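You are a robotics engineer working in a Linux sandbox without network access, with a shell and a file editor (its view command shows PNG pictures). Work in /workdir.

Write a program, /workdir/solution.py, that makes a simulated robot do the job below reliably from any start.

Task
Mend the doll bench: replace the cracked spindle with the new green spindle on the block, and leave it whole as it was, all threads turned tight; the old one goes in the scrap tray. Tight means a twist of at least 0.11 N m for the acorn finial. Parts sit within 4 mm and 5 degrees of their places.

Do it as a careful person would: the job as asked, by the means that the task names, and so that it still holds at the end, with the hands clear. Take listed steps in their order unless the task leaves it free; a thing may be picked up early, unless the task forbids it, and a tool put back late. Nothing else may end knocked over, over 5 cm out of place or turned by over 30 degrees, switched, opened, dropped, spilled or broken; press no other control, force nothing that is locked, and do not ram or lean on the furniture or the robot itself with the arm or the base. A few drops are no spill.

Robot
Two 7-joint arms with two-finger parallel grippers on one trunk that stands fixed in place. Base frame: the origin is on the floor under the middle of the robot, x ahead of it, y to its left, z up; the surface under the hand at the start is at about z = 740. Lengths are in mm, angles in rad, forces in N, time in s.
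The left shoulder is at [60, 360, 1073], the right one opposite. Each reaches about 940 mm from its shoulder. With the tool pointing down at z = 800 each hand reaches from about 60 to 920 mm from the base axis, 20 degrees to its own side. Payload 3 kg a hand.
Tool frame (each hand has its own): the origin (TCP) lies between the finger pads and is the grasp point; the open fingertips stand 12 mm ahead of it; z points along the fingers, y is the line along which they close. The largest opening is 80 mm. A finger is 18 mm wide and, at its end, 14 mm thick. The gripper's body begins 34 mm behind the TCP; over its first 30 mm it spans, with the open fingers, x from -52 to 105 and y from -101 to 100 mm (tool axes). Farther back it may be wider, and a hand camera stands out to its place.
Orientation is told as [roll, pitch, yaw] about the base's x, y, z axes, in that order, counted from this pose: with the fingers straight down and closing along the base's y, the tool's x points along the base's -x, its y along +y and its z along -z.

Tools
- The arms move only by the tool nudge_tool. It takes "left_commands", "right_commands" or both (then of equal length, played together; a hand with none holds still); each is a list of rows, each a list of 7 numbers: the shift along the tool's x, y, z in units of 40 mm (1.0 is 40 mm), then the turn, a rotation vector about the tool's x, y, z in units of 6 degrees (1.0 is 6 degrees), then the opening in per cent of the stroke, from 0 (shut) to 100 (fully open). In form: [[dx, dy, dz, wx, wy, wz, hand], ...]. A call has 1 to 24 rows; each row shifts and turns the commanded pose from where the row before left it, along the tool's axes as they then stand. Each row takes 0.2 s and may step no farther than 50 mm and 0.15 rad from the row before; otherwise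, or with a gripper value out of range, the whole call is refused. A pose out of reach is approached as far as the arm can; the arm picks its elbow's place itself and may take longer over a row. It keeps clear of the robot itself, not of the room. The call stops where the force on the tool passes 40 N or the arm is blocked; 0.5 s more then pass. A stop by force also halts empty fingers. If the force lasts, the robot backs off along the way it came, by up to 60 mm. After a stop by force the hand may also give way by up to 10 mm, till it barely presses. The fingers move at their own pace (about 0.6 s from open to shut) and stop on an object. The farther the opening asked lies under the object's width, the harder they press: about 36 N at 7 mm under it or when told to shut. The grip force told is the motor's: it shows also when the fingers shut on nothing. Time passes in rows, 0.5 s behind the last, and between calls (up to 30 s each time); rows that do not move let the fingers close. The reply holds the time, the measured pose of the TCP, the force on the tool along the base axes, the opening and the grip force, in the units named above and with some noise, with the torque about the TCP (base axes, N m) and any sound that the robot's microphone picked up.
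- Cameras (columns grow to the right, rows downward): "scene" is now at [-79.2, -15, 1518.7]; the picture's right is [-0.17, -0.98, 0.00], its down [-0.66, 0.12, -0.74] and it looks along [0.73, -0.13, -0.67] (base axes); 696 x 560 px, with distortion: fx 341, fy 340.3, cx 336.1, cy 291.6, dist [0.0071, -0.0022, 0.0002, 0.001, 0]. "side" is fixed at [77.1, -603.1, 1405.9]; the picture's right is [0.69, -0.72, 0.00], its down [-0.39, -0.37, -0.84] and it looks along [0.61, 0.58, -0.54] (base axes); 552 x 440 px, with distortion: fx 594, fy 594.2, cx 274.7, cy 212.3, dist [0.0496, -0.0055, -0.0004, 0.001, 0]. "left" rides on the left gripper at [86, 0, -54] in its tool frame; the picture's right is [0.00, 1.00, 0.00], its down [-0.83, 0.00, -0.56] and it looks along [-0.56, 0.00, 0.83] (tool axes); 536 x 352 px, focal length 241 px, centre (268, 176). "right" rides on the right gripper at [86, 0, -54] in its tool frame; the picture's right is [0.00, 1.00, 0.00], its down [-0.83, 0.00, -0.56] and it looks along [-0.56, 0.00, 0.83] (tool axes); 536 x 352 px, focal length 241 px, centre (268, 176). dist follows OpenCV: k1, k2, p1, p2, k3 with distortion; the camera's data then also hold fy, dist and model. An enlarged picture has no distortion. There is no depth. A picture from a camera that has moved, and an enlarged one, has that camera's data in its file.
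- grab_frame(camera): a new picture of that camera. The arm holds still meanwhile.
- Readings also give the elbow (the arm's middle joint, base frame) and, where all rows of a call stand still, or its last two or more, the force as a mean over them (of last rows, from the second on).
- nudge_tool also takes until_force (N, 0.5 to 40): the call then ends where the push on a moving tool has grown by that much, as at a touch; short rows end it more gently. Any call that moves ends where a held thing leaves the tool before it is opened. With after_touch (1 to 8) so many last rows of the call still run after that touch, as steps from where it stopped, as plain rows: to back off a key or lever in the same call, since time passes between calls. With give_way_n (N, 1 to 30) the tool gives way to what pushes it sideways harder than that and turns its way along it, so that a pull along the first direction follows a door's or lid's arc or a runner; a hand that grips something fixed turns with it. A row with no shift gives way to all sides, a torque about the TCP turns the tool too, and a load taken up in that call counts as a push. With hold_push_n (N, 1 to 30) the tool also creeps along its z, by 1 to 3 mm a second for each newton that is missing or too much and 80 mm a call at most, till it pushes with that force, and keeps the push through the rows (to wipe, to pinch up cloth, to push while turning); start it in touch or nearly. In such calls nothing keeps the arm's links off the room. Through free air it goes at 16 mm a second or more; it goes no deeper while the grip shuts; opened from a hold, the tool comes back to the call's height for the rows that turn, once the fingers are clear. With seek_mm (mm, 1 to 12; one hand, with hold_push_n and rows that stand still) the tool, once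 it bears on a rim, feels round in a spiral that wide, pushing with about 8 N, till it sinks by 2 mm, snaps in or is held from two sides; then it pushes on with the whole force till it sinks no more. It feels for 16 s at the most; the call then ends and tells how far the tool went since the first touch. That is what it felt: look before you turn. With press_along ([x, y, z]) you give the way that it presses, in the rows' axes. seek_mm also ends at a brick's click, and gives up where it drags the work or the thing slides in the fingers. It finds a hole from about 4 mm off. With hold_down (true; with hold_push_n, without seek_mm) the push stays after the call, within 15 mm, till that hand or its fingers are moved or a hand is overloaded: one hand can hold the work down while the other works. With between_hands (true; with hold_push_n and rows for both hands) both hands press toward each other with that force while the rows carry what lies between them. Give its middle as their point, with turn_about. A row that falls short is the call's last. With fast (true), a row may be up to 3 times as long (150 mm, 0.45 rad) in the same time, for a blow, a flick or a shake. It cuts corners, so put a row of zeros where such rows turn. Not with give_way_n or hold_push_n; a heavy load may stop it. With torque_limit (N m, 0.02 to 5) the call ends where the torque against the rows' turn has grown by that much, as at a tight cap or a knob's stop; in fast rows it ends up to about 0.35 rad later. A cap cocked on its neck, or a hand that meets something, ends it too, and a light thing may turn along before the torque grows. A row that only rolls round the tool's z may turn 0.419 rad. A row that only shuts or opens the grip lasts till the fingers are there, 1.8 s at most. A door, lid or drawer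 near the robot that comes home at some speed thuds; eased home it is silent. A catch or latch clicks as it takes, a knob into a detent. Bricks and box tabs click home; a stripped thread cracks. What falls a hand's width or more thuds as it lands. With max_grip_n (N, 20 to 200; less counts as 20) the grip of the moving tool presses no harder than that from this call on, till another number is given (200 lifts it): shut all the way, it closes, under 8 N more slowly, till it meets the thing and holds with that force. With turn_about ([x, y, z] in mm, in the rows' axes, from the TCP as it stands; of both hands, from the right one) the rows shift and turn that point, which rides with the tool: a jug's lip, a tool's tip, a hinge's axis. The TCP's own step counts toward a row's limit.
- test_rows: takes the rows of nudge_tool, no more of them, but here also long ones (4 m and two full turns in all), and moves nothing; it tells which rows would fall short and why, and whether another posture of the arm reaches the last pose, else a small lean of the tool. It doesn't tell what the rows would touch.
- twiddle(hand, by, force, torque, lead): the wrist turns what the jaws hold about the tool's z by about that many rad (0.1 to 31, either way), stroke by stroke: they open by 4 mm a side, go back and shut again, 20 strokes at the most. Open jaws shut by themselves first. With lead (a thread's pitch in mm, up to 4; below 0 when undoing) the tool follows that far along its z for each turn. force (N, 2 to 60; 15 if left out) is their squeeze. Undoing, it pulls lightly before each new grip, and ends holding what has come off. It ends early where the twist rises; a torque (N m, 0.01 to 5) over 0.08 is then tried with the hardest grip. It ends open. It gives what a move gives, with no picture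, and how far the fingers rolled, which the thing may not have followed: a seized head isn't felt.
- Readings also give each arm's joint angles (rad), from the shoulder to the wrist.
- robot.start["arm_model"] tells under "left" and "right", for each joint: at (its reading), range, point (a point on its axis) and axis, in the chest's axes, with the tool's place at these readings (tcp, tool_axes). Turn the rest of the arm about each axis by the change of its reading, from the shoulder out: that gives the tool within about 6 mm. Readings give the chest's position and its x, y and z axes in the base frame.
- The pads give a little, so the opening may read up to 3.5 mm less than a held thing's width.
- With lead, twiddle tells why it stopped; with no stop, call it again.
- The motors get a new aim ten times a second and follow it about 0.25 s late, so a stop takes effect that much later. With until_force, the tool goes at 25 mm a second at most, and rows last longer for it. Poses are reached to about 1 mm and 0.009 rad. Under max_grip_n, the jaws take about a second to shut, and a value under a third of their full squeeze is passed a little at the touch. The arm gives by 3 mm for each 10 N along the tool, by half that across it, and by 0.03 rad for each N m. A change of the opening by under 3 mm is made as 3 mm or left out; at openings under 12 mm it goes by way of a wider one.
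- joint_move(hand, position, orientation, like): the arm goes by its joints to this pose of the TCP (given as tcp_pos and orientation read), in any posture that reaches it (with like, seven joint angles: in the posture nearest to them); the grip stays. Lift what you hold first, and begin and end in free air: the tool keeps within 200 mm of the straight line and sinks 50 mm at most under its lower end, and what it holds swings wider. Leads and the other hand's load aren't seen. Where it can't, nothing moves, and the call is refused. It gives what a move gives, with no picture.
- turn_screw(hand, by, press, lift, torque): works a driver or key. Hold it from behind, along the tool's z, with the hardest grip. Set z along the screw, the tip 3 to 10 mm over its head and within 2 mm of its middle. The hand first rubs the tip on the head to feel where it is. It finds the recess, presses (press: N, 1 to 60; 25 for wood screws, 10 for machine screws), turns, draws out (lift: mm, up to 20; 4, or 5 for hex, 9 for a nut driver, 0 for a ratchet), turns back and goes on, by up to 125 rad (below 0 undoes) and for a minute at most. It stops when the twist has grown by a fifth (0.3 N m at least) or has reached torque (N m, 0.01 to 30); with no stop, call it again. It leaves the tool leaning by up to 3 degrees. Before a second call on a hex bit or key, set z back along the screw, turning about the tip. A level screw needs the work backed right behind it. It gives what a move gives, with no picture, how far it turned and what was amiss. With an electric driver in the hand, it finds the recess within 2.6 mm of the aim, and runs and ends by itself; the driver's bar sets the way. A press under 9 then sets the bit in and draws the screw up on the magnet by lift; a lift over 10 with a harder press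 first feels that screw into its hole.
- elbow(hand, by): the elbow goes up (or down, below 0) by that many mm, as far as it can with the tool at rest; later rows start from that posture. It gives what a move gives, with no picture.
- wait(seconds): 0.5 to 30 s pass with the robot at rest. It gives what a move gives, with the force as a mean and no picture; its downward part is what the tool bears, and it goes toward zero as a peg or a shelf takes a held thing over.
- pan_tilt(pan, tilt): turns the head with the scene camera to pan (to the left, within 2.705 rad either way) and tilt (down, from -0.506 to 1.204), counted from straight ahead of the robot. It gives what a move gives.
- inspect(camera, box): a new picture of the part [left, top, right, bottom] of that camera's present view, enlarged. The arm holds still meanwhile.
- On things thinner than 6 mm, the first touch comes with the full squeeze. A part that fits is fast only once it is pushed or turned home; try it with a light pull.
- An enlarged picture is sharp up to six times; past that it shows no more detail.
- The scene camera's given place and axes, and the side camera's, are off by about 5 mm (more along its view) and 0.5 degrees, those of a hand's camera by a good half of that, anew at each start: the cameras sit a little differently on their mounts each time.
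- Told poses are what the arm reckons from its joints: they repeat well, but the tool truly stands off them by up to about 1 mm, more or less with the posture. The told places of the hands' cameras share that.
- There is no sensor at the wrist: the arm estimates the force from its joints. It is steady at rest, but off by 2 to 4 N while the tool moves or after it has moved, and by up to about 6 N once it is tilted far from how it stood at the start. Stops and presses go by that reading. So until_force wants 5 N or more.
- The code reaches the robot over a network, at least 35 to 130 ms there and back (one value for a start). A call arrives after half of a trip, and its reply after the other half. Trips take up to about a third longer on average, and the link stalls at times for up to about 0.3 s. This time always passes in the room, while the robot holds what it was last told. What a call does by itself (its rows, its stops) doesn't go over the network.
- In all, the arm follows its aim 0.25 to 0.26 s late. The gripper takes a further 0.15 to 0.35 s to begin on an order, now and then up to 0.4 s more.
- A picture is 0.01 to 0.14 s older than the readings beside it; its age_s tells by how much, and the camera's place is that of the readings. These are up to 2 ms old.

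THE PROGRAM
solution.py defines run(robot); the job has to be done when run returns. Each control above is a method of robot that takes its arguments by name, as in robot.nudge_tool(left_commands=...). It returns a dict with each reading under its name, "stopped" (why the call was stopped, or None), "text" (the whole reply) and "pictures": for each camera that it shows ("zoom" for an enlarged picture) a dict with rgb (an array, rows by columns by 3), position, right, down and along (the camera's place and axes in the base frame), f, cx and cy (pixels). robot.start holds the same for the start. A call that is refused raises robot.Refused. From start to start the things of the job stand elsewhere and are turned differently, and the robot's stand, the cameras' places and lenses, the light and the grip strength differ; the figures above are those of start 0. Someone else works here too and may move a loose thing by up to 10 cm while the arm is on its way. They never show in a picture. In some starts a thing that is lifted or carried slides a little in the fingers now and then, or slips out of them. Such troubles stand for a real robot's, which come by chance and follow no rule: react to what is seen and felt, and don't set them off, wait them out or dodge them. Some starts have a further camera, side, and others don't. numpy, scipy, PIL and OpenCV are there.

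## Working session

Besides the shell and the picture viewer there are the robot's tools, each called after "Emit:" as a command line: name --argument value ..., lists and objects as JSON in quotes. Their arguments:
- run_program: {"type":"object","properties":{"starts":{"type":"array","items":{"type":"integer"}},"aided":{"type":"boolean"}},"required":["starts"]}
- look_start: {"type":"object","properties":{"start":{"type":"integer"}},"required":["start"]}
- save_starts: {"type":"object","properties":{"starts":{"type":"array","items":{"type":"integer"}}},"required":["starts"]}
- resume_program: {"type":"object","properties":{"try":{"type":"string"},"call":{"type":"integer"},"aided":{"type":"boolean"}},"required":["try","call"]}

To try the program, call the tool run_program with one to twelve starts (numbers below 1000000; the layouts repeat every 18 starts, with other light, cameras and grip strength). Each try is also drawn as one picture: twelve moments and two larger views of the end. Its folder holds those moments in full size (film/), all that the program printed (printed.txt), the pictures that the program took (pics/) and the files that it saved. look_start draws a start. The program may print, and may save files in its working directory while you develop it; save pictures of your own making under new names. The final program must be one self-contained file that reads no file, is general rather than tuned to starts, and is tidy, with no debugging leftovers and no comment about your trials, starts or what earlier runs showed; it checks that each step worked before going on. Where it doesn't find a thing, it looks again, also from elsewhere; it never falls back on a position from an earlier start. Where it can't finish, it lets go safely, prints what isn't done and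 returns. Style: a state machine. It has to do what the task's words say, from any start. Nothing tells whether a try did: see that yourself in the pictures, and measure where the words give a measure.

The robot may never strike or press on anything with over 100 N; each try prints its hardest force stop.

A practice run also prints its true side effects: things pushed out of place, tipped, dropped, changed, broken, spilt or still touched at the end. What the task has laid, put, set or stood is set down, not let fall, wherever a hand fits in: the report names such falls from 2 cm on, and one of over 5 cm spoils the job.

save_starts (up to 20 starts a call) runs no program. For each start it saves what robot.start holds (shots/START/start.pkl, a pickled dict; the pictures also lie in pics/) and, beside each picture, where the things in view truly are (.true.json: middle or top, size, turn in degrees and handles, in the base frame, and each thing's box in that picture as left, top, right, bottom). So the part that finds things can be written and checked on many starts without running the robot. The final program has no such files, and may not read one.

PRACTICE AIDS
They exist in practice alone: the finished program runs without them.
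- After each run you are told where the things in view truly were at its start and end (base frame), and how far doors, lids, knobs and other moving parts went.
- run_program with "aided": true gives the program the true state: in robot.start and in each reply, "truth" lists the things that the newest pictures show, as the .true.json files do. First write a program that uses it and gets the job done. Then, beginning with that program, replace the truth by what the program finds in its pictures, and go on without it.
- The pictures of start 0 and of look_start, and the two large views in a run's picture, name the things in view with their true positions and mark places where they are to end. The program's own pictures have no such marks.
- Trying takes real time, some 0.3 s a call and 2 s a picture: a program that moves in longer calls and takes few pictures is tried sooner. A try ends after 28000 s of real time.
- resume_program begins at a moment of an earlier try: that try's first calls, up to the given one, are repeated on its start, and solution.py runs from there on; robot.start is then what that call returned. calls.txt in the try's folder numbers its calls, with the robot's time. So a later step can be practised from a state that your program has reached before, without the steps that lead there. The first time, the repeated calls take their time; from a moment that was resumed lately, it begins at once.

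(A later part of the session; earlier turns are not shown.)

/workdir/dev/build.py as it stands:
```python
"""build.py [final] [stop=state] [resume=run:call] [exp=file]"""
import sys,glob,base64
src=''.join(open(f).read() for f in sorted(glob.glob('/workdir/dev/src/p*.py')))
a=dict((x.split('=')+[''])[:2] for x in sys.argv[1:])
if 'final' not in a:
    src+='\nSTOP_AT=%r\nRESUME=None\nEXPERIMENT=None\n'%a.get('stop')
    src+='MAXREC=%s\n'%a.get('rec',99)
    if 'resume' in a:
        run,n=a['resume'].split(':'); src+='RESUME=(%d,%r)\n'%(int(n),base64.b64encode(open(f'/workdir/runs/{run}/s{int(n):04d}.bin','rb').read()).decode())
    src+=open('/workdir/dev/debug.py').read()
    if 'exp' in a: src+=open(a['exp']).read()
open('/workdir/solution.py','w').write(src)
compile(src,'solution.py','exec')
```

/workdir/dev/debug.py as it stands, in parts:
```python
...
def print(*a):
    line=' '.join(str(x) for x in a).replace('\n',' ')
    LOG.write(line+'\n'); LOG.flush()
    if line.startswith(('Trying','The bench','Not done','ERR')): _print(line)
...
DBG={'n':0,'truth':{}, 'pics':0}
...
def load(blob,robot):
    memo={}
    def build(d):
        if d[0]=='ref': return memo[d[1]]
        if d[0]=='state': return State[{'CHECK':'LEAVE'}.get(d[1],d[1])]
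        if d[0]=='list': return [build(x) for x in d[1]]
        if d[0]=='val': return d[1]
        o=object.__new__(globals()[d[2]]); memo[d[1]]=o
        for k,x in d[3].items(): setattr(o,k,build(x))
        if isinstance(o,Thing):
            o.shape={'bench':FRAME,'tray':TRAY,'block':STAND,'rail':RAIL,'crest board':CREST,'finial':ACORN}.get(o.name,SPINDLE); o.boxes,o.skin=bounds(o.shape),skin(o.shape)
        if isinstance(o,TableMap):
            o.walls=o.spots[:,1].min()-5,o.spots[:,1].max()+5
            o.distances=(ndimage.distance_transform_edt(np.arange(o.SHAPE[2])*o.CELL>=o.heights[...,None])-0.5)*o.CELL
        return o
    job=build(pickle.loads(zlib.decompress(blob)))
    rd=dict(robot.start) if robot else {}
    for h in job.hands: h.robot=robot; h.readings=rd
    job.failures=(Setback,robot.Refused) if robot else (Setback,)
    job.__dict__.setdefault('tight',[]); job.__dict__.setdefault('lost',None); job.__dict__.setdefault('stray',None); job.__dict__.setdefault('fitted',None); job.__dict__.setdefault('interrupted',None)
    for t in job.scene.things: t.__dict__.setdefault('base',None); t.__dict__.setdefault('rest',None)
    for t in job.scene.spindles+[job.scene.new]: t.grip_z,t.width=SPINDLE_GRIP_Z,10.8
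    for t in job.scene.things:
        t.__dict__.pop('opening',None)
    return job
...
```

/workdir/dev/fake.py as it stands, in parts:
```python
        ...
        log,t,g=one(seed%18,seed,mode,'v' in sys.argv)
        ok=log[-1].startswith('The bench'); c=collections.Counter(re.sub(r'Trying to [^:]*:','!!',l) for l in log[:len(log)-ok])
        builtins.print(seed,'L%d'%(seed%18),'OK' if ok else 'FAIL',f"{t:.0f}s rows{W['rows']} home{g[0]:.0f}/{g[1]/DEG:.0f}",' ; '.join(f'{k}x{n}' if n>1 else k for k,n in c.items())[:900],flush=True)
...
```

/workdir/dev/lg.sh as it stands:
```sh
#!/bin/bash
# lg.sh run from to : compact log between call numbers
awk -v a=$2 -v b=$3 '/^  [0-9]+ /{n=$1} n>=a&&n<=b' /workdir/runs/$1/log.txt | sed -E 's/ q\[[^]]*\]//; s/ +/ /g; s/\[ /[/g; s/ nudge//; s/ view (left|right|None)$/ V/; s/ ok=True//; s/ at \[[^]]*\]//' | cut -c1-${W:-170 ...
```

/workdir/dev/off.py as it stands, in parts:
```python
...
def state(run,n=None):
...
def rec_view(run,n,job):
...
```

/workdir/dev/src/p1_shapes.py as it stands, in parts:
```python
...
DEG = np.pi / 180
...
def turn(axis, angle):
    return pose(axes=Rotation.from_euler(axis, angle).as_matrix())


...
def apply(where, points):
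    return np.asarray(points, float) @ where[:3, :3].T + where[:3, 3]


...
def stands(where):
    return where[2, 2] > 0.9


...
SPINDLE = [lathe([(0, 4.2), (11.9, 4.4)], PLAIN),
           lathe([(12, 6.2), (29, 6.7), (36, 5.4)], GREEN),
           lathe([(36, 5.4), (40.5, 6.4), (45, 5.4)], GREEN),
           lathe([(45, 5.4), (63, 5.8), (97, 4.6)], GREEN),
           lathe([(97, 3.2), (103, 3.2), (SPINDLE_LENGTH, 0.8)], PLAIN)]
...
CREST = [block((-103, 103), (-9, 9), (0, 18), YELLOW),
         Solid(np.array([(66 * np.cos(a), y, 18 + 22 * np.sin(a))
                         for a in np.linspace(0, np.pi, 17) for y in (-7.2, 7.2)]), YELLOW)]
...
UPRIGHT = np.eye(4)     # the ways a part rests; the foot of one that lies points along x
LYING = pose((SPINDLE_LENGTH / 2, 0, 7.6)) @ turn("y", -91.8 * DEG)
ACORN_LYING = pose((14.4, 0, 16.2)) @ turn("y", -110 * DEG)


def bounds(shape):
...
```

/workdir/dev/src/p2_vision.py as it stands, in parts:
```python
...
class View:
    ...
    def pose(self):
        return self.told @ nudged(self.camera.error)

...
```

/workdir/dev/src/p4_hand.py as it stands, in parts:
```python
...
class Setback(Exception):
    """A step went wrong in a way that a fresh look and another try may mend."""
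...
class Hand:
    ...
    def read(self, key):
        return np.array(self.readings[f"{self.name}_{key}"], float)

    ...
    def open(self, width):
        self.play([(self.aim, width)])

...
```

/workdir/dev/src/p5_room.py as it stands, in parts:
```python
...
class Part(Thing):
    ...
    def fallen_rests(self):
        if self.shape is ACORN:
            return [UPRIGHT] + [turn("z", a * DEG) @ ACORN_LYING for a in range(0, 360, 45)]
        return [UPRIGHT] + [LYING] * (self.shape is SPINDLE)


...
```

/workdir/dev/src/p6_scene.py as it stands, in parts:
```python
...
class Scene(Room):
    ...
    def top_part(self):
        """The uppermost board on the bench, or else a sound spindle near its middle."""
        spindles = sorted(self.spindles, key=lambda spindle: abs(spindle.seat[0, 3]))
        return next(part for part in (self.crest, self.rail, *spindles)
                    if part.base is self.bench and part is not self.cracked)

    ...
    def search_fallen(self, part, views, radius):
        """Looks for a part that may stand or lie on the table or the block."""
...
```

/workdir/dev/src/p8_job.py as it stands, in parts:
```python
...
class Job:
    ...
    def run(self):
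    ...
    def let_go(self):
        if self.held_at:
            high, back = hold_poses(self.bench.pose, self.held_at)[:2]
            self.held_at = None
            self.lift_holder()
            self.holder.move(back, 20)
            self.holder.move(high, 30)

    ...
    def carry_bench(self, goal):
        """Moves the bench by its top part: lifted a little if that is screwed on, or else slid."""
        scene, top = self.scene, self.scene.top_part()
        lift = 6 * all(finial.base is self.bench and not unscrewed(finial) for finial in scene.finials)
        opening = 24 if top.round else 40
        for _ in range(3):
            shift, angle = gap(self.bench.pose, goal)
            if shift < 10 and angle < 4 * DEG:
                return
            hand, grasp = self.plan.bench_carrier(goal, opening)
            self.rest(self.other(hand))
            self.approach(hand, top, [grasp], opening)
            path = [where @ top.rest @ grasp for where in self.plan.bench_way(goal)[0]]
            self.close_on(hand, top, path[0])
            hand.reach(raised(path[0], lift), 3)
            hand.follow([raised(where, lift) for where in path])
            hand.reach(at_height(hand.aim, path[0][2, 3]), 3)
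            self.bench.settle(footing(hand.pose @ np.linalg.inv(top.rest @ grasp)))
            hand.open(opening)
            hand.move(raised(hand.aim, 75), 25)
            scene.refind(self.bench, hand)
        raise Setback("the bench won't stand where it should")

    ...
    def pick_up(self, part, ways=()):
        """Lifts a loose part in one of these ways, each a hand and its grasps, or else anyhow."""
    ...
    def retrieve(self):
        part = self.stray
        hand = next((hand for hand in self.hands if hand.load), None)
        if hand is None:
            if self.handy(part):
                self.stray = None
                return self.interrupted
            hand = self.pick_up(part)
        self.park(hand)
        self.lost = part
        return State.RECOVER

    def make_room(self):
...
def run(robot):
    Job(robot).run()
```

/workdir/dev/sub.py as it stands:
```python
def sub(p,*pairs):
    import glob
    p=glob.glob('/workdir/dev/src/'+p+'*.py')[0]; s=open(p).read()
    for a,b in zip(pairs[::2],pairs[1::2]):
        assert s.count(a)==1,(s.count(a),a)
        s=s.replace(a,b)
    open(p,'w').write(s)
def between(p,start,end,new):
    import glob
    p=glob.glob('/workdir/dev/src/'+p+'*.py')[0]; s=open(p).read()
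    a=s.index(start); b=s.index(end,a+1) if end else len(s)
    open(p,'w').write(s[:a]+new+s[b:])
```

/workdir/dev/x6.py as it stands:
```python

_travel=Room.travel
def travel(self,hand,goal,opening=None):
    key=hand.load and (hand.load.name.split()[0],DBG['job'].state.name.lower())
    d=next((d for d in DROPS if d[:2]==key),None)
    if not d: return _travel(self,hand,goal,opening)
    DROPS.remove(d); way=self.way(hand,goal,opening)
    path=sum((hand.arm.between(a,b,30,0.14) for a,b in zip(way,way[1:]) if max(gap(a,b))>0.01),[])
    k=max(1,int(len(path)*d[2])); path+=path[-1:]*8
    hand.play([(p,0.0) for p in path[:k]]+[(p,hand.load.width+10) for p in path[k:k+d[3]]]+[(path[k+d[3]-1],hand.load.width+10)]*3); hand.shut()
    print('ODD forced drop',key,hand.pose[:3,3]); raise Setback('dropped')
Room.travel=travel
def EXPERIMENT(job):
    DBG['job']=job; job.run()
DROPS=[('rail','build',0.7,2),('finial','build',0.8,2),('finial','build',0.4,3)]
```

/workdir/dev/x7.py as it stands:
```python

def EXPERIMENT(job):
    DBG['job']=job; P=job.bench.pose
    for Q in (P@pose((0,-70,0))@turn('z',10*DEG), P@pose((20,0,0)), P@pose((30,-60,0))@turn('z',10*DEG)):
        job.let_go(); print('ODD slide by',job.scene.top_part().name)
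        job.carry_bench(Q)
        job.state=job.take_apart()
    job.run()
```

```bash
cd /workdir; grep -n 'ODD' runs/052_start1026/log.txt | cut -c1-120; awk '/ODD slide/{p=1} p' runs/052_start1026/log.txt | grep -E 'track bench|g4[0-9]\.|ODD' | sed -E 's/ q\[[^]]*\]//; s/ +/ /g; s/\[ /[/g; s/ nudge//; s/ ok=True//' | cut -c1-130 | head -60
```

```text
5:ODD slide by crest board
61:ODD slide by rail
82:    ODD bench held=False believed [ 619. -182.  841.] truth doll bench s [619,-168,841] 180/0
83:    ODD cracked spindle held=False believed [ 602. -214.  857.] truth cracked spin [602,-201,857] 180/0
84:    ODD rail held=False believed [ 619. -214.  907.] truth spindle rail [619,-200,907] 180/0
97:    ODD bench held=False believed [ 618. -181.  841.] truth doll bench s [619,-167,841] 180/0
98:    ODD cracked spindle held=False believed [ 601. -213.  857.] truth cracked spin [602,-199,857] 180/0
99:    ODD rail held=False believed [ 618. -213.  907.] truth spindle rail [619,-199,907] 180/0
ODD slide by crest board
 track bench s0.48 n347 at [637.02 -214.22 740. ] moved [1.18 -0.2 0. ] 0.07 ERR [1. -1.14] -0.17
 133 r t321 n2 [637.8,-214.3,932.5] e[0.8,-0.1,-0.5] y-179.5 t-0.1 F[-1.8,-1.0,0.7] Tz0.1 w17.2 g41.5 
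 134 r t322 n2 [637.8,-214.3,932.6] e[0.8,-0.1,-0.4] y-179.5 t-0.1 F[-1.8,-1.1,0.6] Tz0.1 w17.2 g41.8 
 135 r t324 n8 [638.6,-144.0,932.5] e[0.6,0.4,-0.5] y-170.0 t-0.1 F[-1.2,-2.7,0.5] Tz0.0 w17.2 g42.2 
 136 r t325 n2 [638.6,-144.1,932.4] e[0.6,0.3,-0.6] y-169.7 t-0.1 F[-1.9,-2.7,1.7] Tz0.0 w17.2 g41.8 
 track bench s0.45 n313 at [639.47 -143.71 740. ] moved [-1.31 -0.61 0. ] -0.34 ERR [-0.59 -1.2 ] -0.05
 track bench s0.46 n321 at [638.34 -143.94 740. ] moved [1.15 0.03 0. ] 0.04 ERR [0.56 -1.18] -0.02
 track bench s0.35 n296 at [638.28 -144.07 740. ] moved [0.08 0.12 0. ] -0.03 ERR [0.64 -1.06] -0.04
 155 r t349 n2 [638.0,-143.8,932.6] e[-0.3,0.3,-0.4] y-170.1 t-0.0 F[-3.4,-0.1,0.0] Tz0.29 w17.2 g41.7 
 156 r t350 n4 [638.6,-143.9,937.8] e[0.3,0.2,-0.2] y-170.1 t-0.0 F[-4.5,0.0,-2.4] Tz0.22 w17.2 g41.8 
 157 r t352 n8 [638.1,-144.1,968.6] e[-0.2,-0.0,-0.4] y-170.2 t0.0 F[-1.6,-0.5,-2.2] Tz-0.02 w17.2 g41.9 
 158 r t360 n24 [551.6,-291.9,998.7] e[0.2,0.6,-0.3] y14.2 t-0.1 F[-1.1,1.4,-1.9] Tz0.05 w17.2 g42.2 
 159 r t364 n20 [499.6,-380.4,788.9] e[-0.4,-0.2,-0.7] y-89.6 t0.1 F[-3.2,0.4,-1.6] Tz0.15 w17.2 g42.5 
 161 r t366 n4 [499.9,-380.3,767.3] e[-0.1,-0.1,-0.3] y-90.1 t0.1 F[-1.0,0.0,1.4] Tz0.06 w17.2 g42.0 
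 162 r t367 n4 [499.7,-380.2,760.1] e[-0.3,0.0,1.2] y-90.1 t0.1 F[-1.5,0.3,5.0] Tz0.12 w17.2 g42.0 
ODD slide by rail
 track bench s0.81 n194 at [638.29 -143.69 740. ] moved [-0.07 -0.37 0. ] -0.07 ERR [0.43 -1.4 ] -0.27
 181 r t400 n2 [637.5,-143.6,915.2] e[-0.8,0.1,0.2] y-170.3 t0.1 F[-2.4,-0.5,1.9] Tz0.02 w20.9 g42.7 
 182 r t401 n2 [637.5,-143.6,915.2] e[-0.8,0.1,0.2] y-170.3 t0.1 F[-2.4,-0.5,1.9] Tz0.03 w20.9 g42.3 
 183 r t403 n8 [618.1,-213.6,915.7] e[-0.1,0.9,0.7] y-179.8 t0.3 F[-1.0,0.5,-0.7] Tz-0.11 w20.9 g41.6 
 184 r t404 n2 [618.1,-213.3,915.7] e[-0.1,1.2,0.7] y-179.8 t0.3 F[-0.8,0.6,-1.0] Tz-0.1 w20.9 g42.5 
 ODD bench held=False believed [619. -182. 841.] truth doll bench s [619,-168,841] 180/0
 ODD cracked spindle held=False believed [602. -214. 857.] truth cracked spin [602,-201,857] 180/0
 ODD rail held=False believed [619. -214. 907.] truth spindle rail [619,-200,907] 180/0
 track bench s0.87 n182 at [618.93 -199.55 740. ] moved [-0. -14.62 0. ] -0.34 ERR [0.05 -1.03] 0.16
 track bench s0.78 n192 at [618.75 -199.59 740. ] moved [0.18 0.04 0. ] -0.03 ERR [0.23 -1. ] 0.13
 192 r t413 n2 [618.8,-199.6,914.8] e[0.1,-0.0,-0.2] y-179.7 t-0.2 F[-1.3,-1.1,0.7] Tz0.07 w20.9 g41.7 
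 193 r t414 n2 [618.8,-199.6,914.8] e[0.1,-0.0,-0.2] y-179.7 t-0.2 F[-0.9,-1.0,0.1] Tz0.05 w20.9 g42.1 
 194 r t416 n4 [618.8,-214.1,915.4] e[0.6,0.4,0.4] y-179.8 t-0.2 F[-1.6,2.5,-0.6] Tz-0.06 w20.9 g41.6 
 195 r t417 n2 [618.8,-214.1,915.4] e[0.6,0.4,0.4] y-179.8 t-0.2 F[-1.5,2.4,-0.5] Tz-0.06 w20.9 g41.9 
 ODD bench held=False believed [618. -181. 841.] truth doll bench s [619,-167,841] 180/0
 ODD cracked spindle held=False believed [601. -213. 857.] truth cracked spin [602,-199,857] 180/0
 ODD rail held=False believed [618. -213. 907.] truth spindle rail [619,-199,907] 180/0
 track bench s0.92 n182 at [618.99 -197.96 740. ] moved [-0.77 -15.26 0. ] -0.40 ERR [0.01 -1.12] -0.19
 track bench s0.80 n196 at [618.86 -198.24 740. ] moved [0.13 0.28 0. ] 0.03 ERR [0.14 -0.85] -0.16
 202 r t424 n2 [619.3,-198.2,915.0] e[0.4,0.0,0.0] y-179.8 t-0.2 F[-2.0,-0.1,1.6] Tz-0.18 w20.9 g41.4 
 203 r t426 n2 [619.3,-198.2,915.0] e[0.4,0.0,0.0] y-179.8 t-0.2 F[-1.7,-0.2,1.6] Tz-0.19 w20.9 g42.5 
 204 r t427 n4 [618.4,-214.3,915.8] e[0.2,0.2,0.8] y-179.8 t-0.1 F[-1.7,3.2,-0.3] Tz0.05 w20.9 g42.0 
 205 r t428 n2 [618.3,-214.2,915.8] e[0.1,0.3,0.8] y-179.8 t-0.1 F[-1.9,3.2,-0.2] Tz0.06 w20.9 g42.6 
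 track bench s0.90 n181 at [618.39 -198.05 740. ] moved [-0.5 -15.27 0. ] -0.38 ERR [0.61 -1.03] -0.17
```

```bash
cd /workdir; cat > /tmp/e.py <<'E'
exec(open('/workdir/dev/sub.py').read())
sub('p8','if shift < 10 and angle < 4 * DEG:','if shift < (10 if lift else 20) and angle < 4 * DEG:')
E
python3 /tmp/e.py; grep -v '^DROPS=' dev/x6.py > dev/x7.py; cat >> dev/x7.py <<'E'
DROPS=[('cracked','scrap',0.55,2),('rail','build',0.85,2),('crest','build',0.5,2),('finial','build',0.85,2),('finial','build',0.4,3)]
def EXPERIMENT(job):
    DBG['job']=job; P=job.bench.pose
    for Q in (P@pose((30,-60,0))@turn('z',10*DEG), P@pose((0,5,0))):
        job.let_go(); print('ODD slide by',job.scene.top_part().name)
        job.carry_bench(Q)
    job.run()
E
python3 dev/build.py resume=051_start1026:144 exp=dev/x7.py stop=tighten rec=16
```

```text
(no output)
```

Emit:
resume_program --try "runs/051_start1026" --call 144 --aided true

```text
start 1026: the program ran to its end; ended at 467 s after 88 calls; force stops 0; side effects: doll cracked was dropped, not set down; picture: runs/053_start1026/film.png
truly, at the start (base frame, mm): doll bench seat middle [657.0, -183.0, 841.0], turned -39.0 degrees; green spindle middle [638.0, -126.0, 857.0], turned -39.0 degrees; green spindle middle [665.0, -147.0, 857.0], turned -39.0 degrees; green spindle middle [636.0, -427.0, 806.0], turned -113.0 degrees; green spindle middle [717.0, -190.0, 857.0], turned -39.0 degrees; spindle rail middle [678.0, -158.0, 907.0], turned -39.0 degrees; yellow crest board middle [678.0, -158.0, 933.0], turned -39.0 degrees; acorn finial middle [610.0, -103.0, 946.0], turned -39.0 degrees; acorn finial middle [746.0, -214.0, 946.0], turned -39.0 degrees; cracked spindle middle [691.0, -169.0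, 857.0], turned -39.0 degrees; doll scrap top [668.0, 129.0, 744.0], turned -57.0 degrees; block middle [625.0, -452.0, 752.0], turned -113.0 degrees; scrap tray middle [668.0, 129.0, 756.0], turned -57.0 degrees
truly, at the end (base frame, mm): doll bench seat middle [638.0, -186.0, 841.0], turned 180.0 degrees; green spindle middle [688.0, -219.0, 857.0], turned 180.0 degrees; green spindle middle [655.0, -219.0, 857.0], turned -179.0 degrees; green spindle middle [636.0, -427.0, 806.0], turned -113.0 degrees; green spindle middle [586.0, -219.0, 857.0], turned 180.0 degrees; spindle rail middle [760.0, -420.0, 746.0], turned 120.0 degrees; yellow crest board middle [619.0, -580.0, 760.0], turned 150.0 degrees; acorn finial middle [720.0, -501.0, 756.0], turned 126.0 degrees; acorn finial middle [580.0, -360.0, 756.0], turned 135.0 degrees; cracked spindle middle [716.0, -15.0, 746.0], turned 82.0 degrees; doll scrap top [668.0, 129.0, 744.0], turned -57.0 degrees; scrap tray middle [668.0, 129.0, 756.0], turned -57.0 degrees; leaflet middle [915.0, -72.0, 873.0], turned -95.0 degrees
Trying to lay the cracked spindle in the tray: dropped.
ERR T File "solution.py", line 2364, in g | return f(self) | File "solution.py", line 2067, in scrap | hand = self.pick_up(part, [(hand, grasps), (self.other(hand), grasps)]) | File "solution.py", line 1755, in pick_up | choices.append(part.askew_grasps(part.pose)) | File "solution.py", line 855, in askew_grasps | skews = [30, 45] + [58] * self.round + [74, 90] * (self.shape is ACORN) | TypeError: can't multiply sequence by non-int of type 'numpy.bool'
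```

```bash
cd /workdir; sed -i "s/        t.__dict__.pop('opening',None)/        t.__dict__.pop('opening',None); t.round=bool(t.round)/" dev/debug.py; grep -E '^==|ODD|fallen|track bench' runs/053_start1026/log.txt | sed -E 's/ +/ /g' | cut -c1-150; grep -v '^DROPS=' dev/x6.py > dev/x7.py; echo "DROPS=[('rail','build',0.85,2),('crest','build',0.5,2),('finial','build',0.85,2),('finial','build',0.4,3)]" >> dev/x7.py; n=$(grep '^==' runs/053_start1026/log.txt | tail -1 | awk '{print $5}'); echo $n;  python3 dev/build.py resume=053_start1026:$n exp=dev/x7.py stop=tighten rec=16; tail -1 runs/053_start1026/calls.txt | cut -c1-80
```

```text
ODD slide by spindle
 track bench ok=True s0.91 n233 at [ 637.76 -214.62 740. ] moved [0.3 0.46 0. ] 0.10 ERR [ 0.28 -0.88] -0.13
 track bench ok=True s0.93 n210 at [ 606.81 -154.82 740. ] moved [-0.28 -0.53 0. ] -0.69 ERR [ 0.12 -1.02] -0.01
ODD slide by spindle
 track bench ok=True s0.93 n233 at [ 606.78 -154.5 740. ] moved [-0.03 -0.32 0. ] 0.05 ERR [ 0.09 -1.34] 0.03
 track bench ok=True s0.89 n212 at [ 637.31 -217.6 740. ] moved [ 0.19 -0.76 0. ] -0.50 ERR [ 0.08 -1.3 ] -0.18
== pull after call 176 t=386.7 cpu=4
 track bench ok=True s0.88 n214 at [ 637.3 -217.71 740. ] moved [0.01 0.11 0. ] -0.01 ERR [ 0.09 -1.18] -0.19
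 track bench ok=True s0.81 n175 at [ 637.11 -217.61 740. ] moved [ 0.19 -0.1 0. ] 0.02 ERR [ 0.28 -1.29] -0.17
 track bench ok=True s0.90 n141 at [ 637.31 -217.45 740. ] moved [-0.2 -0.16 0. ] -0.12 ERR [ 0.18 -1.42] -0.29
== scrap after call 200 t=424.6 cpu=5
ODD forced drop ('cracked', 'scrap') [644.5 17.6 949.8]
== recover after call 214 t=446.7 cpu=5
 ODD cracked spindle held=False believed [644. 18. 794.] truth cracked spin [716,-15,746] 82/92
 track bench ok=True s0.94 n458 at [ 637.51 -217.5 740. ] moved [-0.2 0.05 0. ] -0.05 ERR [-0.02 -1.36] -0.34
 fallen cracked spindle ok=True [16, 51] [666.93 -11.59 747.6 ] up [ 1. -0.07 -0.03] cpu 0.4
== retrieve after call 232 t=467.2 cpu=6
== scrap after call 232 t=467.2 cpu=6
232
232 467.3 s inspect
```

Emit:
resume_program --try "runs/053_start1026" --call 232 --aided true

```text
start 1026: the program ran to its end; ended at 1445 s after 720 calls; force stops 8, the hardest at 58 N; side effects: doll crest is still touched; picture: runs/054_start1026/film.png
truly, at the start (base frame, mm): doll bench seat middle [657.0, -183.0, 841.0], turned -39.0 degrees; green spindle middle [638.0, -126.0, 857.0], turned -39.0 degrees; green spindle middle [665.0, -147.0, 857.0], turned -39.0 degrees; green spindle middle [636.0, -427.0, 806.0], turned -113.0 degrees; green spindle middle [717.0, -190.0, 857.0], turned -39.0 degrees; spindle rail middle [678.0, -158.0, 907.0], turned -39.0 degrees; yellow crest board middle [678.0, -158.0, 933.0], turned -39.0 degrees; acorn finial middle [610.0, -103.0, 946.0], turned -39.0 degrees; acorn finial middle [746.0, -214.0, 946.0], turned -39.0 degrees; cracked spindle middle [691.0, -169.0, 857.0], turned -39.0 degrees; doll scrap top [668.0, 129.0, 744.0], turned -57.0 degrees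; block middle [625.0, -452.0, 752.0], turned -113.0 degrees; scrap tray middle [668.0, 129.0, 756.0], turned -57.0 degrees
truly, at the end (base frame, mm): doll bench seat middle [640.0, -185.0, 841.0], turned 179.0 degrees; green spindle middle [690.0, -218.0, 857.0], turned 179.0 degrees; green spindle middle [657.0, -218.0, 857.0], turned -180.0 degrees; green spindle middle [623.0, -217.0, 857.0], turned -141.0 degrees; green spindle middle [588.0, -217.0, 857.0], turned 178.0 degrees; spindle rail middle [640.0, -218.0, 907.0], turned 179.0 degrees; yellow crest board middle [534.0, -420.0, 749.0], turned 90.0 degrees; acorn finial middle [720.0, -501.0, 756.0], turned 126.0 degrees; acorn finial middle [608.0, -304.0, 756.0], turned -56.0 degrees; cracked spindle middle [668.0, 133.0, 750.0], turned 29.0 degrees; doll scrap top [668.0, 129.0, 744.0], turned -57.0 degrees; block middle [625.0, -459.0, 752.0], turned -111.0 degrees
truly, parts that move: kit box inner wall turns from 90 (shut) to 0 (open) degrees: -0 at the start, -0 to -0 on the way, -0 at the end
Trying to fit the new spindle, the rail, the crest board and the finials: the jaws closed to 0.0 mm on the rail.
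Trying to fit the new spindle, the rail, the crest board and the finials: dropped.
Trying to take back a part that doesn't sit right: the rail isn't in its place.
Trying to fit the new spindle, the rail, the crest board and the finials: dropped.
Trying to fit the new spindle, the rail, the crest board and the finials: the crest board doesn't go into its place.
Trying to fit the new spindle, the rail, the crest board and the finials: the crest board doesn't go into its place.
Trying to fit the new spindle, the rail, the crest board and the finials: the crest board doesn't go into its place.
Trying to fit the new spindle, the rail, the crest board and the finials: the crest board doesn't go into its place.
Trying to fit the new spindle, the rail, the crest board and the finials: the bench isn't where it was.
Trying to fit the new spindle, the rail, the crest board and the finials: there is no room to fit the crest board.
Trying to shift the bench to where there is room: the right hand can't get at the rail.
Trying to fit the new spindle, the rail, the crest board and the finials: the right hand was stopped: stopped in row 7 (right hand): the force on the tool passed its limit at 40 N (the readings are from after the stop); the commanded pose is now the measured one.
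Trying to fit the new spindle, the rail, the crest board and the finials: the jaws closed to 23.5 mm on the crest board.
Trying to fit the new spindle, the rail, the crest board and the finials: the jaws closed to 20.5 mm on the crest board.
Trying to fit the new spindle, the rail, the crest board and the finials: the jaws closed to 25.3 mm on the crest board.
Trying to fit the new spindle, the rail, the crest board and the finials: the jaws closed to 24.0 mm on the crest board.
```

```bash
cd /workdir; grep -E '^==|ODD|fallen|Trying|leant|blocked' runs/054_start1026/log.txt | sed -E 's/ +/ /g; s/([0-9]\.[0-9])[0-9]+/\1/g; s/ after call//; s/ cpu.*//; s/Trying to [^:]*:/!!/' | cut -c1-130
```

```text
== scrap 232 t=467.3
== scrap 251 t=495.5
== build 251 t=495.5
== check_fit 282 t=539.4
== build 284 t=539.4
!! the jaws closed to 0.0 mm on the rail.
== recover 288 t=547.2
 ODD rail held=False believed [ 760. -418. 746.] truth spindle rail [821,-375,746] 117/0
 fallen rail ok=True [96, 0] [ 820.1 -374.7 740. ] up [ 0. -0. 1.]
== build 310 t=573.9
ODD forced drop ('rail', 'build') [ 660.8 -273.1 983.9]
!! dropped.
== recover 319 t=597.2
 ODD rail held=False believed [ 661. -273. 746.] truth spindle rail [587,-294,746] -28/0
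 fallen rail ok=True [67, 0] [ 586.4 -292.8 740. ] up [ 0. -0. 1.]
== retrieve 341 t=625.5
== recover 366 t=665.3
 fallen rail ok=True [91, 0] [ 799.2 -500.2 740. ] up [ 0. -0. 1.]
== retrieve 384 t=686.7
== build 384 t=686.7
== check_fit 408 t=719.5
 ODD rail held=False believed [ 638. -217. 907.] truth spindle rail [638,-219,914] 180/4
!! the rail isn't in its place.
== recover 410 t=719.5
== refit 424 t=736.9
== build 451 t=780.2
== check_fit 481 t=820.9
== build 483 t=820.9
ODD forced drop ('crest', 'build') [ 630.4 -380.3 911.1]
!! dropped.
== recover 491 t=835.4
 ODD crest board held=False believed [ 630. -380. 760.] truth yellow crest [640,-371,768] 177/74
 fallen crest board ok=True [38, 0] [ 643.9 -383.3 740. ] up [0. 0. 1.]
== retrieve 514 t=862.2
 ODD crest board held=True believed [ 759. -440. 790.] truth yellow crest [753,-451,793] -60/90
 ODD finial held=False believed [ 580. -360. 755.] truth acorn finial [608,-304,756] -56/0
 ODD block held=False believed [ 625. -451. 752.] truth block [625,-459,752] -111/0
 ODD crest board held=False believed [ 760. -440. 760.] truth yellow crest [753,-451,749] -60/90
== recover 532 t=893.0
 fallen finial ok=True [91, 42, 60, 56, 68, 64, 60, 56, 56, 0, 0, 0, 0, 0, 0, 0, 0, 0] [ 607.2 -303.1 740. ] up [-0. 0. 1.]
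 fallen crest board ok=True [44, 0] [ 762.1 -445.2 740. ] up [ 0. -0. 1.]
== retrieve 554 t=915.1
== build 554 t=915.1
 ODD crest board held=True believed [ 638. -257. 988.] truth yellow crest [641,-269,977] -2/94
 ODD crest board held=True believed [ 637. -217. 969.] truth yellow crest [641,-229,960] -1/94
 ODD crest board held=True believed [ 638. -217. 962.] truth yellow crest [638,-229,950] -1/94
 ODD crest board held=True believed [ 638. -217. 968.] truth yellow crest [638,-229,956] -1/94
 ODD crest board held=True believed [ 638. -219. 962.] truth yellow crest [638,-230,949] -1/95
 ODD crest board held=True believed [ 637. -217. 968.] truth yellow crest [637,-228,955] -1/95
 ODD crest board held=True believed [ 639. -217. 963.] truth yellow crest [639,-229,949] -1/95
 ODD crest board held=True believed [ 638. -216. 970.] truth yellow crest [638,-227,956] -1/96
 ODD crest board held=True believed [ 638. -219. 962.] truth yellow crest [638,-230,949] -1/95
 ODD crest board held=True believed [ 760. -420. 790.] truth yellow crest [751,-426,777] -60/96
 ODD crest board held=False believed [ 760. -420. 760.] truth yellow crest [752,-426,749] -60/90
!! the crest board doesn't go into its place.
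== recover 601 t=978.6
 fallen crest board ok=True [48, 0] [ 760.9 -419.5 740. ] up [ 0. -0. 1.]
== build 622 t=1004.6
 ODD crest board held=True believed [ 639. -258. 990.] truth yellow crest [641,-269,979] -1/94
 ODD crest board held=True believed [ 638. -216. 969.] truth yellow crest [641,-229,960] -1/94
 ODD crest board held=True believed [ 639. -218. 962.] truth yellow crest [639,-229,950] -1/94
 ODD crest board held=True believed [ 638. -216. 968.] truth yellow crest [638,-228,955] -1/94
 ODD crest board held=True believed [ 639. -219. 962.] truth yellow crest [638,-230,949] -1/95
 ODD crest board held=True believed [ 638. -216. 968.] truth yellow crest [638,-228,955] -1/95
 ODD crest board held=True believed [ 639. -217. 963.] truth yellow crest [639,-228,949] -1/95
 ODD crest board held=True believed [ 638. -217. 968.] truth yellow crest [638,-228,955] -1/96
 ODD crest board held=True believed [ 639. -219. 962.] truth yellow crest [639,-230,949] -1/95
 ODD crest board held=True believed [ 760. -420. 791.] truth yellow crest [751,-426,777] -60/95
 ODD crest board held=False believed [ 760. -420. 760.] truth yellow crest [752,-425,749] -60/90
!! the crest board doesn't go into its place.
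== recover 670 t=1067.3
 fallen crest board ok=True [41, 0] [ 760.0 -419.1 740. ] up [ 0. -0. 1.]
== build 694 t=1096.5
 ODD crest board held=True believed [ 638. -257. 989.] truth yellow crest [640,-269,978] -1/94
 ODD crest board held=True believed [ 638. -217. 969.] truth yellow crest [641,-228,957] -1/94
 ODD crest board held=True believed [ 639. -218. 962.] truth yellow crest [638,-229,950] -1/94
 ODD crest board held=True believed [ 639. -217. 969.] truth yellow crest [639,-228,955] -1/94
 ODD crest board held=True believed [ 639. -218. 962.] truth yellow crest [639,-230,949] -1/95
 ODD crest board held=True believed [ 638. -216. 970.] truth yellow crest [638,-227,957] -1/95
 ODD crest board held=True believed [ 639. -216. 962.] truth yellow crest [638,-228,950] -1/95
 ODD crest board held=True believed [ 639. -216. 969.] truth yellow crest [638,-228,956] -1/95
 ODD crest board held=True believed [ 639. -219. 962.] truth yellow crest [639,-230,949] -1/95
 ODD crest board held=True believed [ 760. -420. 789.] truth yellow crest [751,-426,776] -60/95
 ODD crest board held=False believed [ 760. -420. 760.] truth yellow crest [751,-426,749] -60/90
!! the crest board doesn't go into its place.
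== recover 741 t=1158.4
== build 755 t=1176.2
 ODD crest board held=True believed [ 638. -257. 989.] truth yellow crest [640,-268,978] -1/94
 ODD crest board held=True believed [ 639. -216. 969.] truth yellow crest [642,-228,961] -1/94
 ODD crest board held=True believed [ 639. -217. 963.] truth yellow crest [639,-228,950] -1/94
 ODD crest board held=True believed [ 639. -216. 969.] truth yellow crest [639,-228,956] -1/94
 ODD crest board held=True believed [ 640. -218. 962.] truth yellow crest [639,-230,949] -1/95
 ODD crest board held=True believed [ 639. -217. 969.] truth yellow crest [639,-228,956] -1/95
 ODD crest board held=True believed [ 641. -217. 962.] truth yellow crest [641,-228,949] 0/96
 ODD crest board held=True believed [ 640. -216. 969.] truth yellow crest [640,-227,955] 0/96
 ODD crest board held=True believed [ 640. -219. 962.] truth yellow crest [639,-230,949] -1/95
 ODD crest board held=True believed [ 759. -420. 790.] truth yellow crest [750,-426,777] -60/96
 ODD crest board held=False believed [ 760. -420. 760.] truth yellow crest [751,-425,749] -60/90
!! the crest board doesn't go into its place.
== recover 810 t=1248.8
 fallen crest board ok=True [37, 0] [ 753.7 -422.6 740. ] up [-0. -0. 1.]
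== build 832 t=1275.4
 ODD crest board held=True believed [ 639. -258. 989.] truth yellow crest [636,-248,978] 179/94
 ODD crest board held=True believed [ 639. -217. 969.] truth yellow crest [637,-207,957] 179/94
!! the bench isn't where it was.
== recover 847 t=1301.1
 ODD crest board held=True believed [ 519. -250. 1192.] truth yellow crest [522,-261,1181] 0/94
== build 860 t=1321.0
!! there is no room to fit the crest board.
== make_room 868 t=1332.7
 ODD crest board held=True believed [ 520. -421. 790.] truth yellow crest [530,-418,778] 90/94
 ODD crest board held=False believed [ 520. -420. 760.] truth yellow crest [530,-418,749] 90/90
!! the right hand can't get at the rail.
== recover 883 t=1354.8
== build 891 t=1364.4
!! the right hand was stopped: stopped in row 7 (right hand): the force on the tool passed its limit at 40 N (the readings are fro
== recover 894 t=1370.7
 ODD crest board held=False believed [ 519. -418. 760.] truth yellow crest [529,-418,749] 90/90
== build 903 t=1380.4
!! the jaws closed to 23.5 mm on the crest board.
== recover 908 t=1389.0
 ODD crest board held=False believed [ 518. -418. 760.] truth yellow crest [530,-419,749] 90/90
== build 917 t=1398.2
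!! the jaws closed to 20.5 mm on the crest board.
== recover 923 t=1407.8
 ODD crest board held=False believed [ 519. -418. 760.] truth yellow crest [532,-419,749] 90/90
== build 932 t=1417.4
!! the jaws closed to 25.3 mm on the crest board.
== recover 938 t=1427.1
 ODD crest board held=False believed [ 521. -419. 760.] truth yellow crest [533,-420,749] 90/90
== build 947 t=1436.1
!! the jaws closed to 24.0 mm on the crest board.
== recover 952 t=1444.5
```

```bash
cd /workdir; W=150 dev/lg.sh 054_start1026 394 410 | grep -v ' V$'; W=150 dev/lg.sh 054_start1026 284 288
```

```text
 394 r t704 n3 [637.5,-217.3,963.4] e[-0.0,-0.1,0.3] y-0.4 t-0.2 F[-3.2,0.1,1.8] Tz-0.04 w20.9 g42.1 
 grip rail right s1.00 n114 shift [-0. 0.22 0.45] pitch 1.2 foot [0.3 0.22 0.44] used=False ERR [0.61 0.68 -0.3 ] tilt 0
 track bench s1.00 n64 moved [-0.4 0.12 0. ] -0.09 ERR [-0.03 -1.13] -0.05
 grip rail left s0.97 n360 shift [-0.24 0. 0.2 ] pitch 0.0 foot [-0.23 0. 0.2 ] used=False ERR [0.61 0.68 -0.3 ] tilt 0
 397 r t705 n3 [637.9,-217.8,959.5] e[-0.0,0.4,0.4] y-0.4 t-0.2 F[-2.7,0.5,2.5] Tz0.18 w20.9 g42.5 
 398 r t708 n12 [637.8,-217.9,937.1] e[-0.1,0.3,-0.5] y-0.4 t-0.2 F[-3.9,0.7,1.7] Tz0.16 w20.9 g42.0 
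 grip rail left s0.99 n345 shift [-0.18 0. 0.53] pitch 0.0 foot [-0.17 0. 0.53] used=True ERR [0.14 1.08 0.53] tilt 0
 400 r t710 n2 [637.9,-218.1,934.2] e[-0.0,0.0,0.0] y-0.4 t-0.2 F[-3.0,0.5,1.4] Tz0.12 w20.9 g42.0 
 401 r t711 n2 [637.9,-217.9,930.9] e[-0.0,0.2,0.2] y-0.4 t-0.2 F[-2.7,0.2,1.1] Tz-0.08 w20.9 g41.7 
 402 r t712 n2 [637.9,-217.9,927.6] e[-0.0,0.1,0.3] y-0.4 t-0.2 F[-4.0,0.5,1.7] Tz-0.13 w20.9 g42.0 
 403 r t713 n2 [637.9,-218.1,925.6] e[-0.0,-0.2,1.7] y-0.4 t0.0 F[-3.9,-0.3,4.7] Tz-0.12 w20.9 g42.1 
 404 r t714 n2 [637.7,-217.9,923.6] e[-0.2,-0.0,3.1] y-0.3 t0.2 F[-4.8,-1.2,7.8] Tz-0.01 w20.9 g41.8 
 405 r t715 n3 [637.8,-217.8,922.2] e[-0.1,0.1,1.7] y-0.3 t0.2 F[-5.9,-1.9,9.9] Tz-0.01 w20.9 g42.1 
 406 r t717 n1 [637.7,-217.9,922.2] e[-0.1,-0.1,0.0] y-0.3 t0.1 F[-3.5,-0.6,1.5] Tz-0.06 w35.0 g0.0 
 407 r t718 n6 [637.6,-217.6,979.5] e[-0.2,0.2,-4.7] y-0.3 t0.1 F[-2.7,0.2,-0.2] Tz-0.05 w35.0 g0.1 
 408 r t720 n2 [638.6,-217.8,984.4] e[0.8,0.0,0.2] y-0.3 t0.1 F[-3.5,0.3,-1.2] Tz0.04 w35.0 g0.0 
== check_fit after call 408 t=719.5 cpu=12
 ODD rail held=False believed [638. -217. 907.] truth spindle rail [638,-219,914] 180/4
 track bench s0.62 n187 moved [0.06 1.05 0. ] 0.45 ERR [0.23 -0.22] 0.30
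 misfit rail 12.9 [0.51 0.24 6.07] 3.8
Trying to take back a part that doesn't sit right: the rail isn't in its place.
== recover after call 410 t=719.5 cpu=12
 284 V
 misfit new spindle 0.7 [0.05 0.04 0. ] 0.4
== build after call 284 t=539.4 cpu=3
 285 r t544 n14 [761.1,-419.1,815.9] e[0.6,0.7,-0.1] y-59.3 t-0.1 F[-1.6,0.1,0.8] Tz-0.01 w37.6 g0.0 
 286 V
 track rail s1.00 n319 moved [1.68 -0.08 0. ] -0.20 ERR [-0.29 1.66 0. ] spindle rail [760,-420,746] 120/0
 287 r t546 n7 [760.2,-417.9,754.3] e[0.5,0.4,0.3] y-59.8 t-0.0 F[-3.0,-0.8,1.2] Tz0.02 w37.6 g0.1 
 288 r t547 n2 [760.2,-417.8,754.3] e[0.5,0.5,0.3] y-59.8 t-0.0 F[-3.0,-0.8,1.2] Tz0.02 w0.0 g32.7 
Trying to fit the new spindle, the rail, the crest board and the finials: the jaws closed to 0.0 mm on the rail.
== recover after call 288 t=547.2 cpu=4
```

```bash
cd /workdir; cat > /tmp/e.py <<'E'
exec(open('/workdir/dev/sub.py').read())
sub('p1','''ACORN_LYING = pose((14.4, 0, 16.2)) @ turn("y", -110 * DEG)
''','''ACORN_LYING = pose((14.4, 0, 16.2)) @ turn("y", -110 * DEG)
CREST_LYING = pose((0, 20, 9)) @ turn("x", 90 * DEG)
''')
sub('p5','return [UPRIGHT] + [LYING] * (self.shape is SPINDLE)','return [UPRIGHT] + [LYING] * (self.shape is SPINDLE) + [CREST_LYING] * (self.shape is CREST)')
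sub('p8','''                return self.interrupted
            hand = self.pick_up(part)
''','''                return self.interrupted
            if not (part.round or stands(part.pose)):
                self.lost = part
                raise Setback(f"the {part.name} lies on its side")
            hand = self.pick_up(part)
''')
E
python3 /tmp/e.py; cat > /tmp/t.py <<'E'
exec(open('/workdir/dev/off.py').read())
run='054_start1026'; job=state(run,491); sc=job.scene
log=open(f'/workdir/runs/{run}/log.txt').read().split('\n')
for i,l in enumerate(log):
    if 'fallen crest' in l:
        ns=[int(x.split()[0]) for x in log[:i] if re.match(r'  \d+ view',x)][-3:-1]
        vs=[rec_view(run,n,job) for n in ns]; ok=sc.search_fallen(sc.crest,[v[0] for v in vs],200)
        print(ns,ok,apply(sc.crest.pose,(0,0,20)).round(),sc.crest.pose[:3,2].round(1),[(t['centre'],t['tilt']) for t in vs[-1][2]['truth'] if 'crest' in t['name']])
for ns in ([302,303],[332,333]):
  try:
    ns=[int(x.split()[0]) for x in log if re.match(r'  \d+ view',x) and abs(int(x.split()[0])-ns[0])<8][3:5]
    vs=[rec_view(run,n,job) for n in ns]; ok=sc.search_fallen(sc.crest,[v[0] for v in vs],200); print(ns,ok,sc.crest.pose[:3,2:].round(1).T.tolist())
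  except Exception as e: print(e)
E
python3 /tmp/t.py; grep -v '^DROPS=' dev/x6.py > dev/x7.py; echo "DROPS=[('finial','build',0.97,2),('finial','build',0.6,3),('finial','build',0.85,3),('finial','build',1.0,2)]" >> dev/x7.py; python3 dev/build.py resume=054_start1026:483 exp=dev/x7.py stop=tighten rec=14
```

```text
[506, 507] True [ 645. -375.  749.] [0. 1. 0.] [([640.0, -371.0, 768.0], 74)]
[552, 553] True [ 753. -451.  749.] [-0.9 -0.5  0. ] [([753.0, -451.0, 749.0], 90)]
[615, 616] True [ 752. -425.  749.] [-0.9 -0.5  0. ] [([752.0, -426.0, 749.0], 90)]
[686, 687] True [ 751. -425.  749.] [-0.9 -0.5  0. ] [([752.0, -425.0, 749.0], 90)]
[825, 826] True [ 750. -425.  749.] [-0.9 -0.5  0. ] [([751.0, -425.0, 749.0], 90)]
[303, 304] True [[0.0, 0.0, 1.0], [617.4, -577.8, 740.0]]
[334, 335] False [[0.0, 0.0, 1.0], [620.1, -580.0, 740.0]]
```

Emit:
resume_program --try "runs/054_start1026" --call 483 --aided true

```text
start 1026: the program ran to its end; ended at 1632 s after 599 calls; force stops 0; side effects: doll finial1 on the floor; picture: runs/055_start1026/film.png
truly, at the start (base frame, mm): doll bench seat middle [657.0, -183.0, 841.0], turned -39.0 degrees; green spindle middle [638.0, -126.0, 857.0], turned -39.0 degrees; green spindle middle [665.0, -147.0, 857.0], turned -39.0 degrees; green spindle middle [636.0, -427.0, 806.0], turned -113.0 degrees; green spindle middle [717.0, -190.0, 857.0], turned -39.0 degrees; spindle rail middle [678.0, -158.0, 907.0], turned -39.0 degrees; yellow crest board middle [678.0, -158.0, 933.0], turned -39.0 degrees; acorn finial middle [610.0, -103.0, 946.0], turned -39.0 degrees; acorn finial middle [746.0, -214.0, 946.0], turned -39.0 degrees; cracked spindle middle [691.0, -169.0, 857.0], turned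 -39.0 degrees; doll scrap top [668.0, 129.0, 744.0], turned -57.0 degrees; block middle [625.0, -452.0, 752.0], turned -113.0 degrees; scrap tray middle [668.0, 129.0, 756.0], turned -57.0 degrees
truly, at the end (base frame, mm): doll bench seat middle [638.0, -186.0, 841.0], turned 179.0 degrees; green spindle middle [689.0, -219.0, 857.0], turned 179.0 degrees; green spindle middle [655.0, -218.0, 857.0], turned 180.0 degrees; green spindle middle [621.0, -218.0, 857.0], turned -141.0 degrees; green spindle middle [587.0, -217.0, 857.0], turned 178.0 degrees; spindle rail middle [638.0, -218.0, 907.0], turned 179.0 degrees; yellow crest board middle [638.0, -218.0, 933.0], turned 179.0 degrees; acorn finial middle [720.0, -501.0, 756.0], turned 126.0 degrees; acorn finial middle [60.0, 613.0, 12.0], turned 20.0 degrees; cracked spindle middle [668.0, 133.0, 750.0], turned 29.0 degrees; doll scrap top [668.0, 129.0, 744.0], turned -57.0 degrees
Trying to fit the new spindle, the rail, the crest board and the finials: dropped.
Trying to fetch a part that has gone astray: neither hand can get at the finial.
Trying to fetch a part that has gone astray: neither hand can get at the finial.
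Trying to fetch a part that has gone astray: neither hand can get at the finial.
Trying to fetch a part that has gone astray: neither hand can get at the finial.
Trying to fetch a part that has gone astray: neither hand can get at the finial.
Trying to fetch a part that has gone astray: neither hand can get at the finial.
Trying to fetch a part that has gone astray: neither hand can get at the finial.
Trying to fetch a part that has gone astray: neither hand can get at the finial.
Trying to fetch a part that has gone astray: neither hand can get at the finial.
Trying to fetch a part that has gone astray: neither hand can get at the finial.
Trying to fetch a part that has gone astray: neither hand can get at the finial.
Trying to fetch a part that has gone astray: neither hand can get at the finial.
Trying to fetch a part that has gone astray: neither hand can get at the finial.
Trying to fetch a part that has gone astray: neither hand can get at the finial.
```

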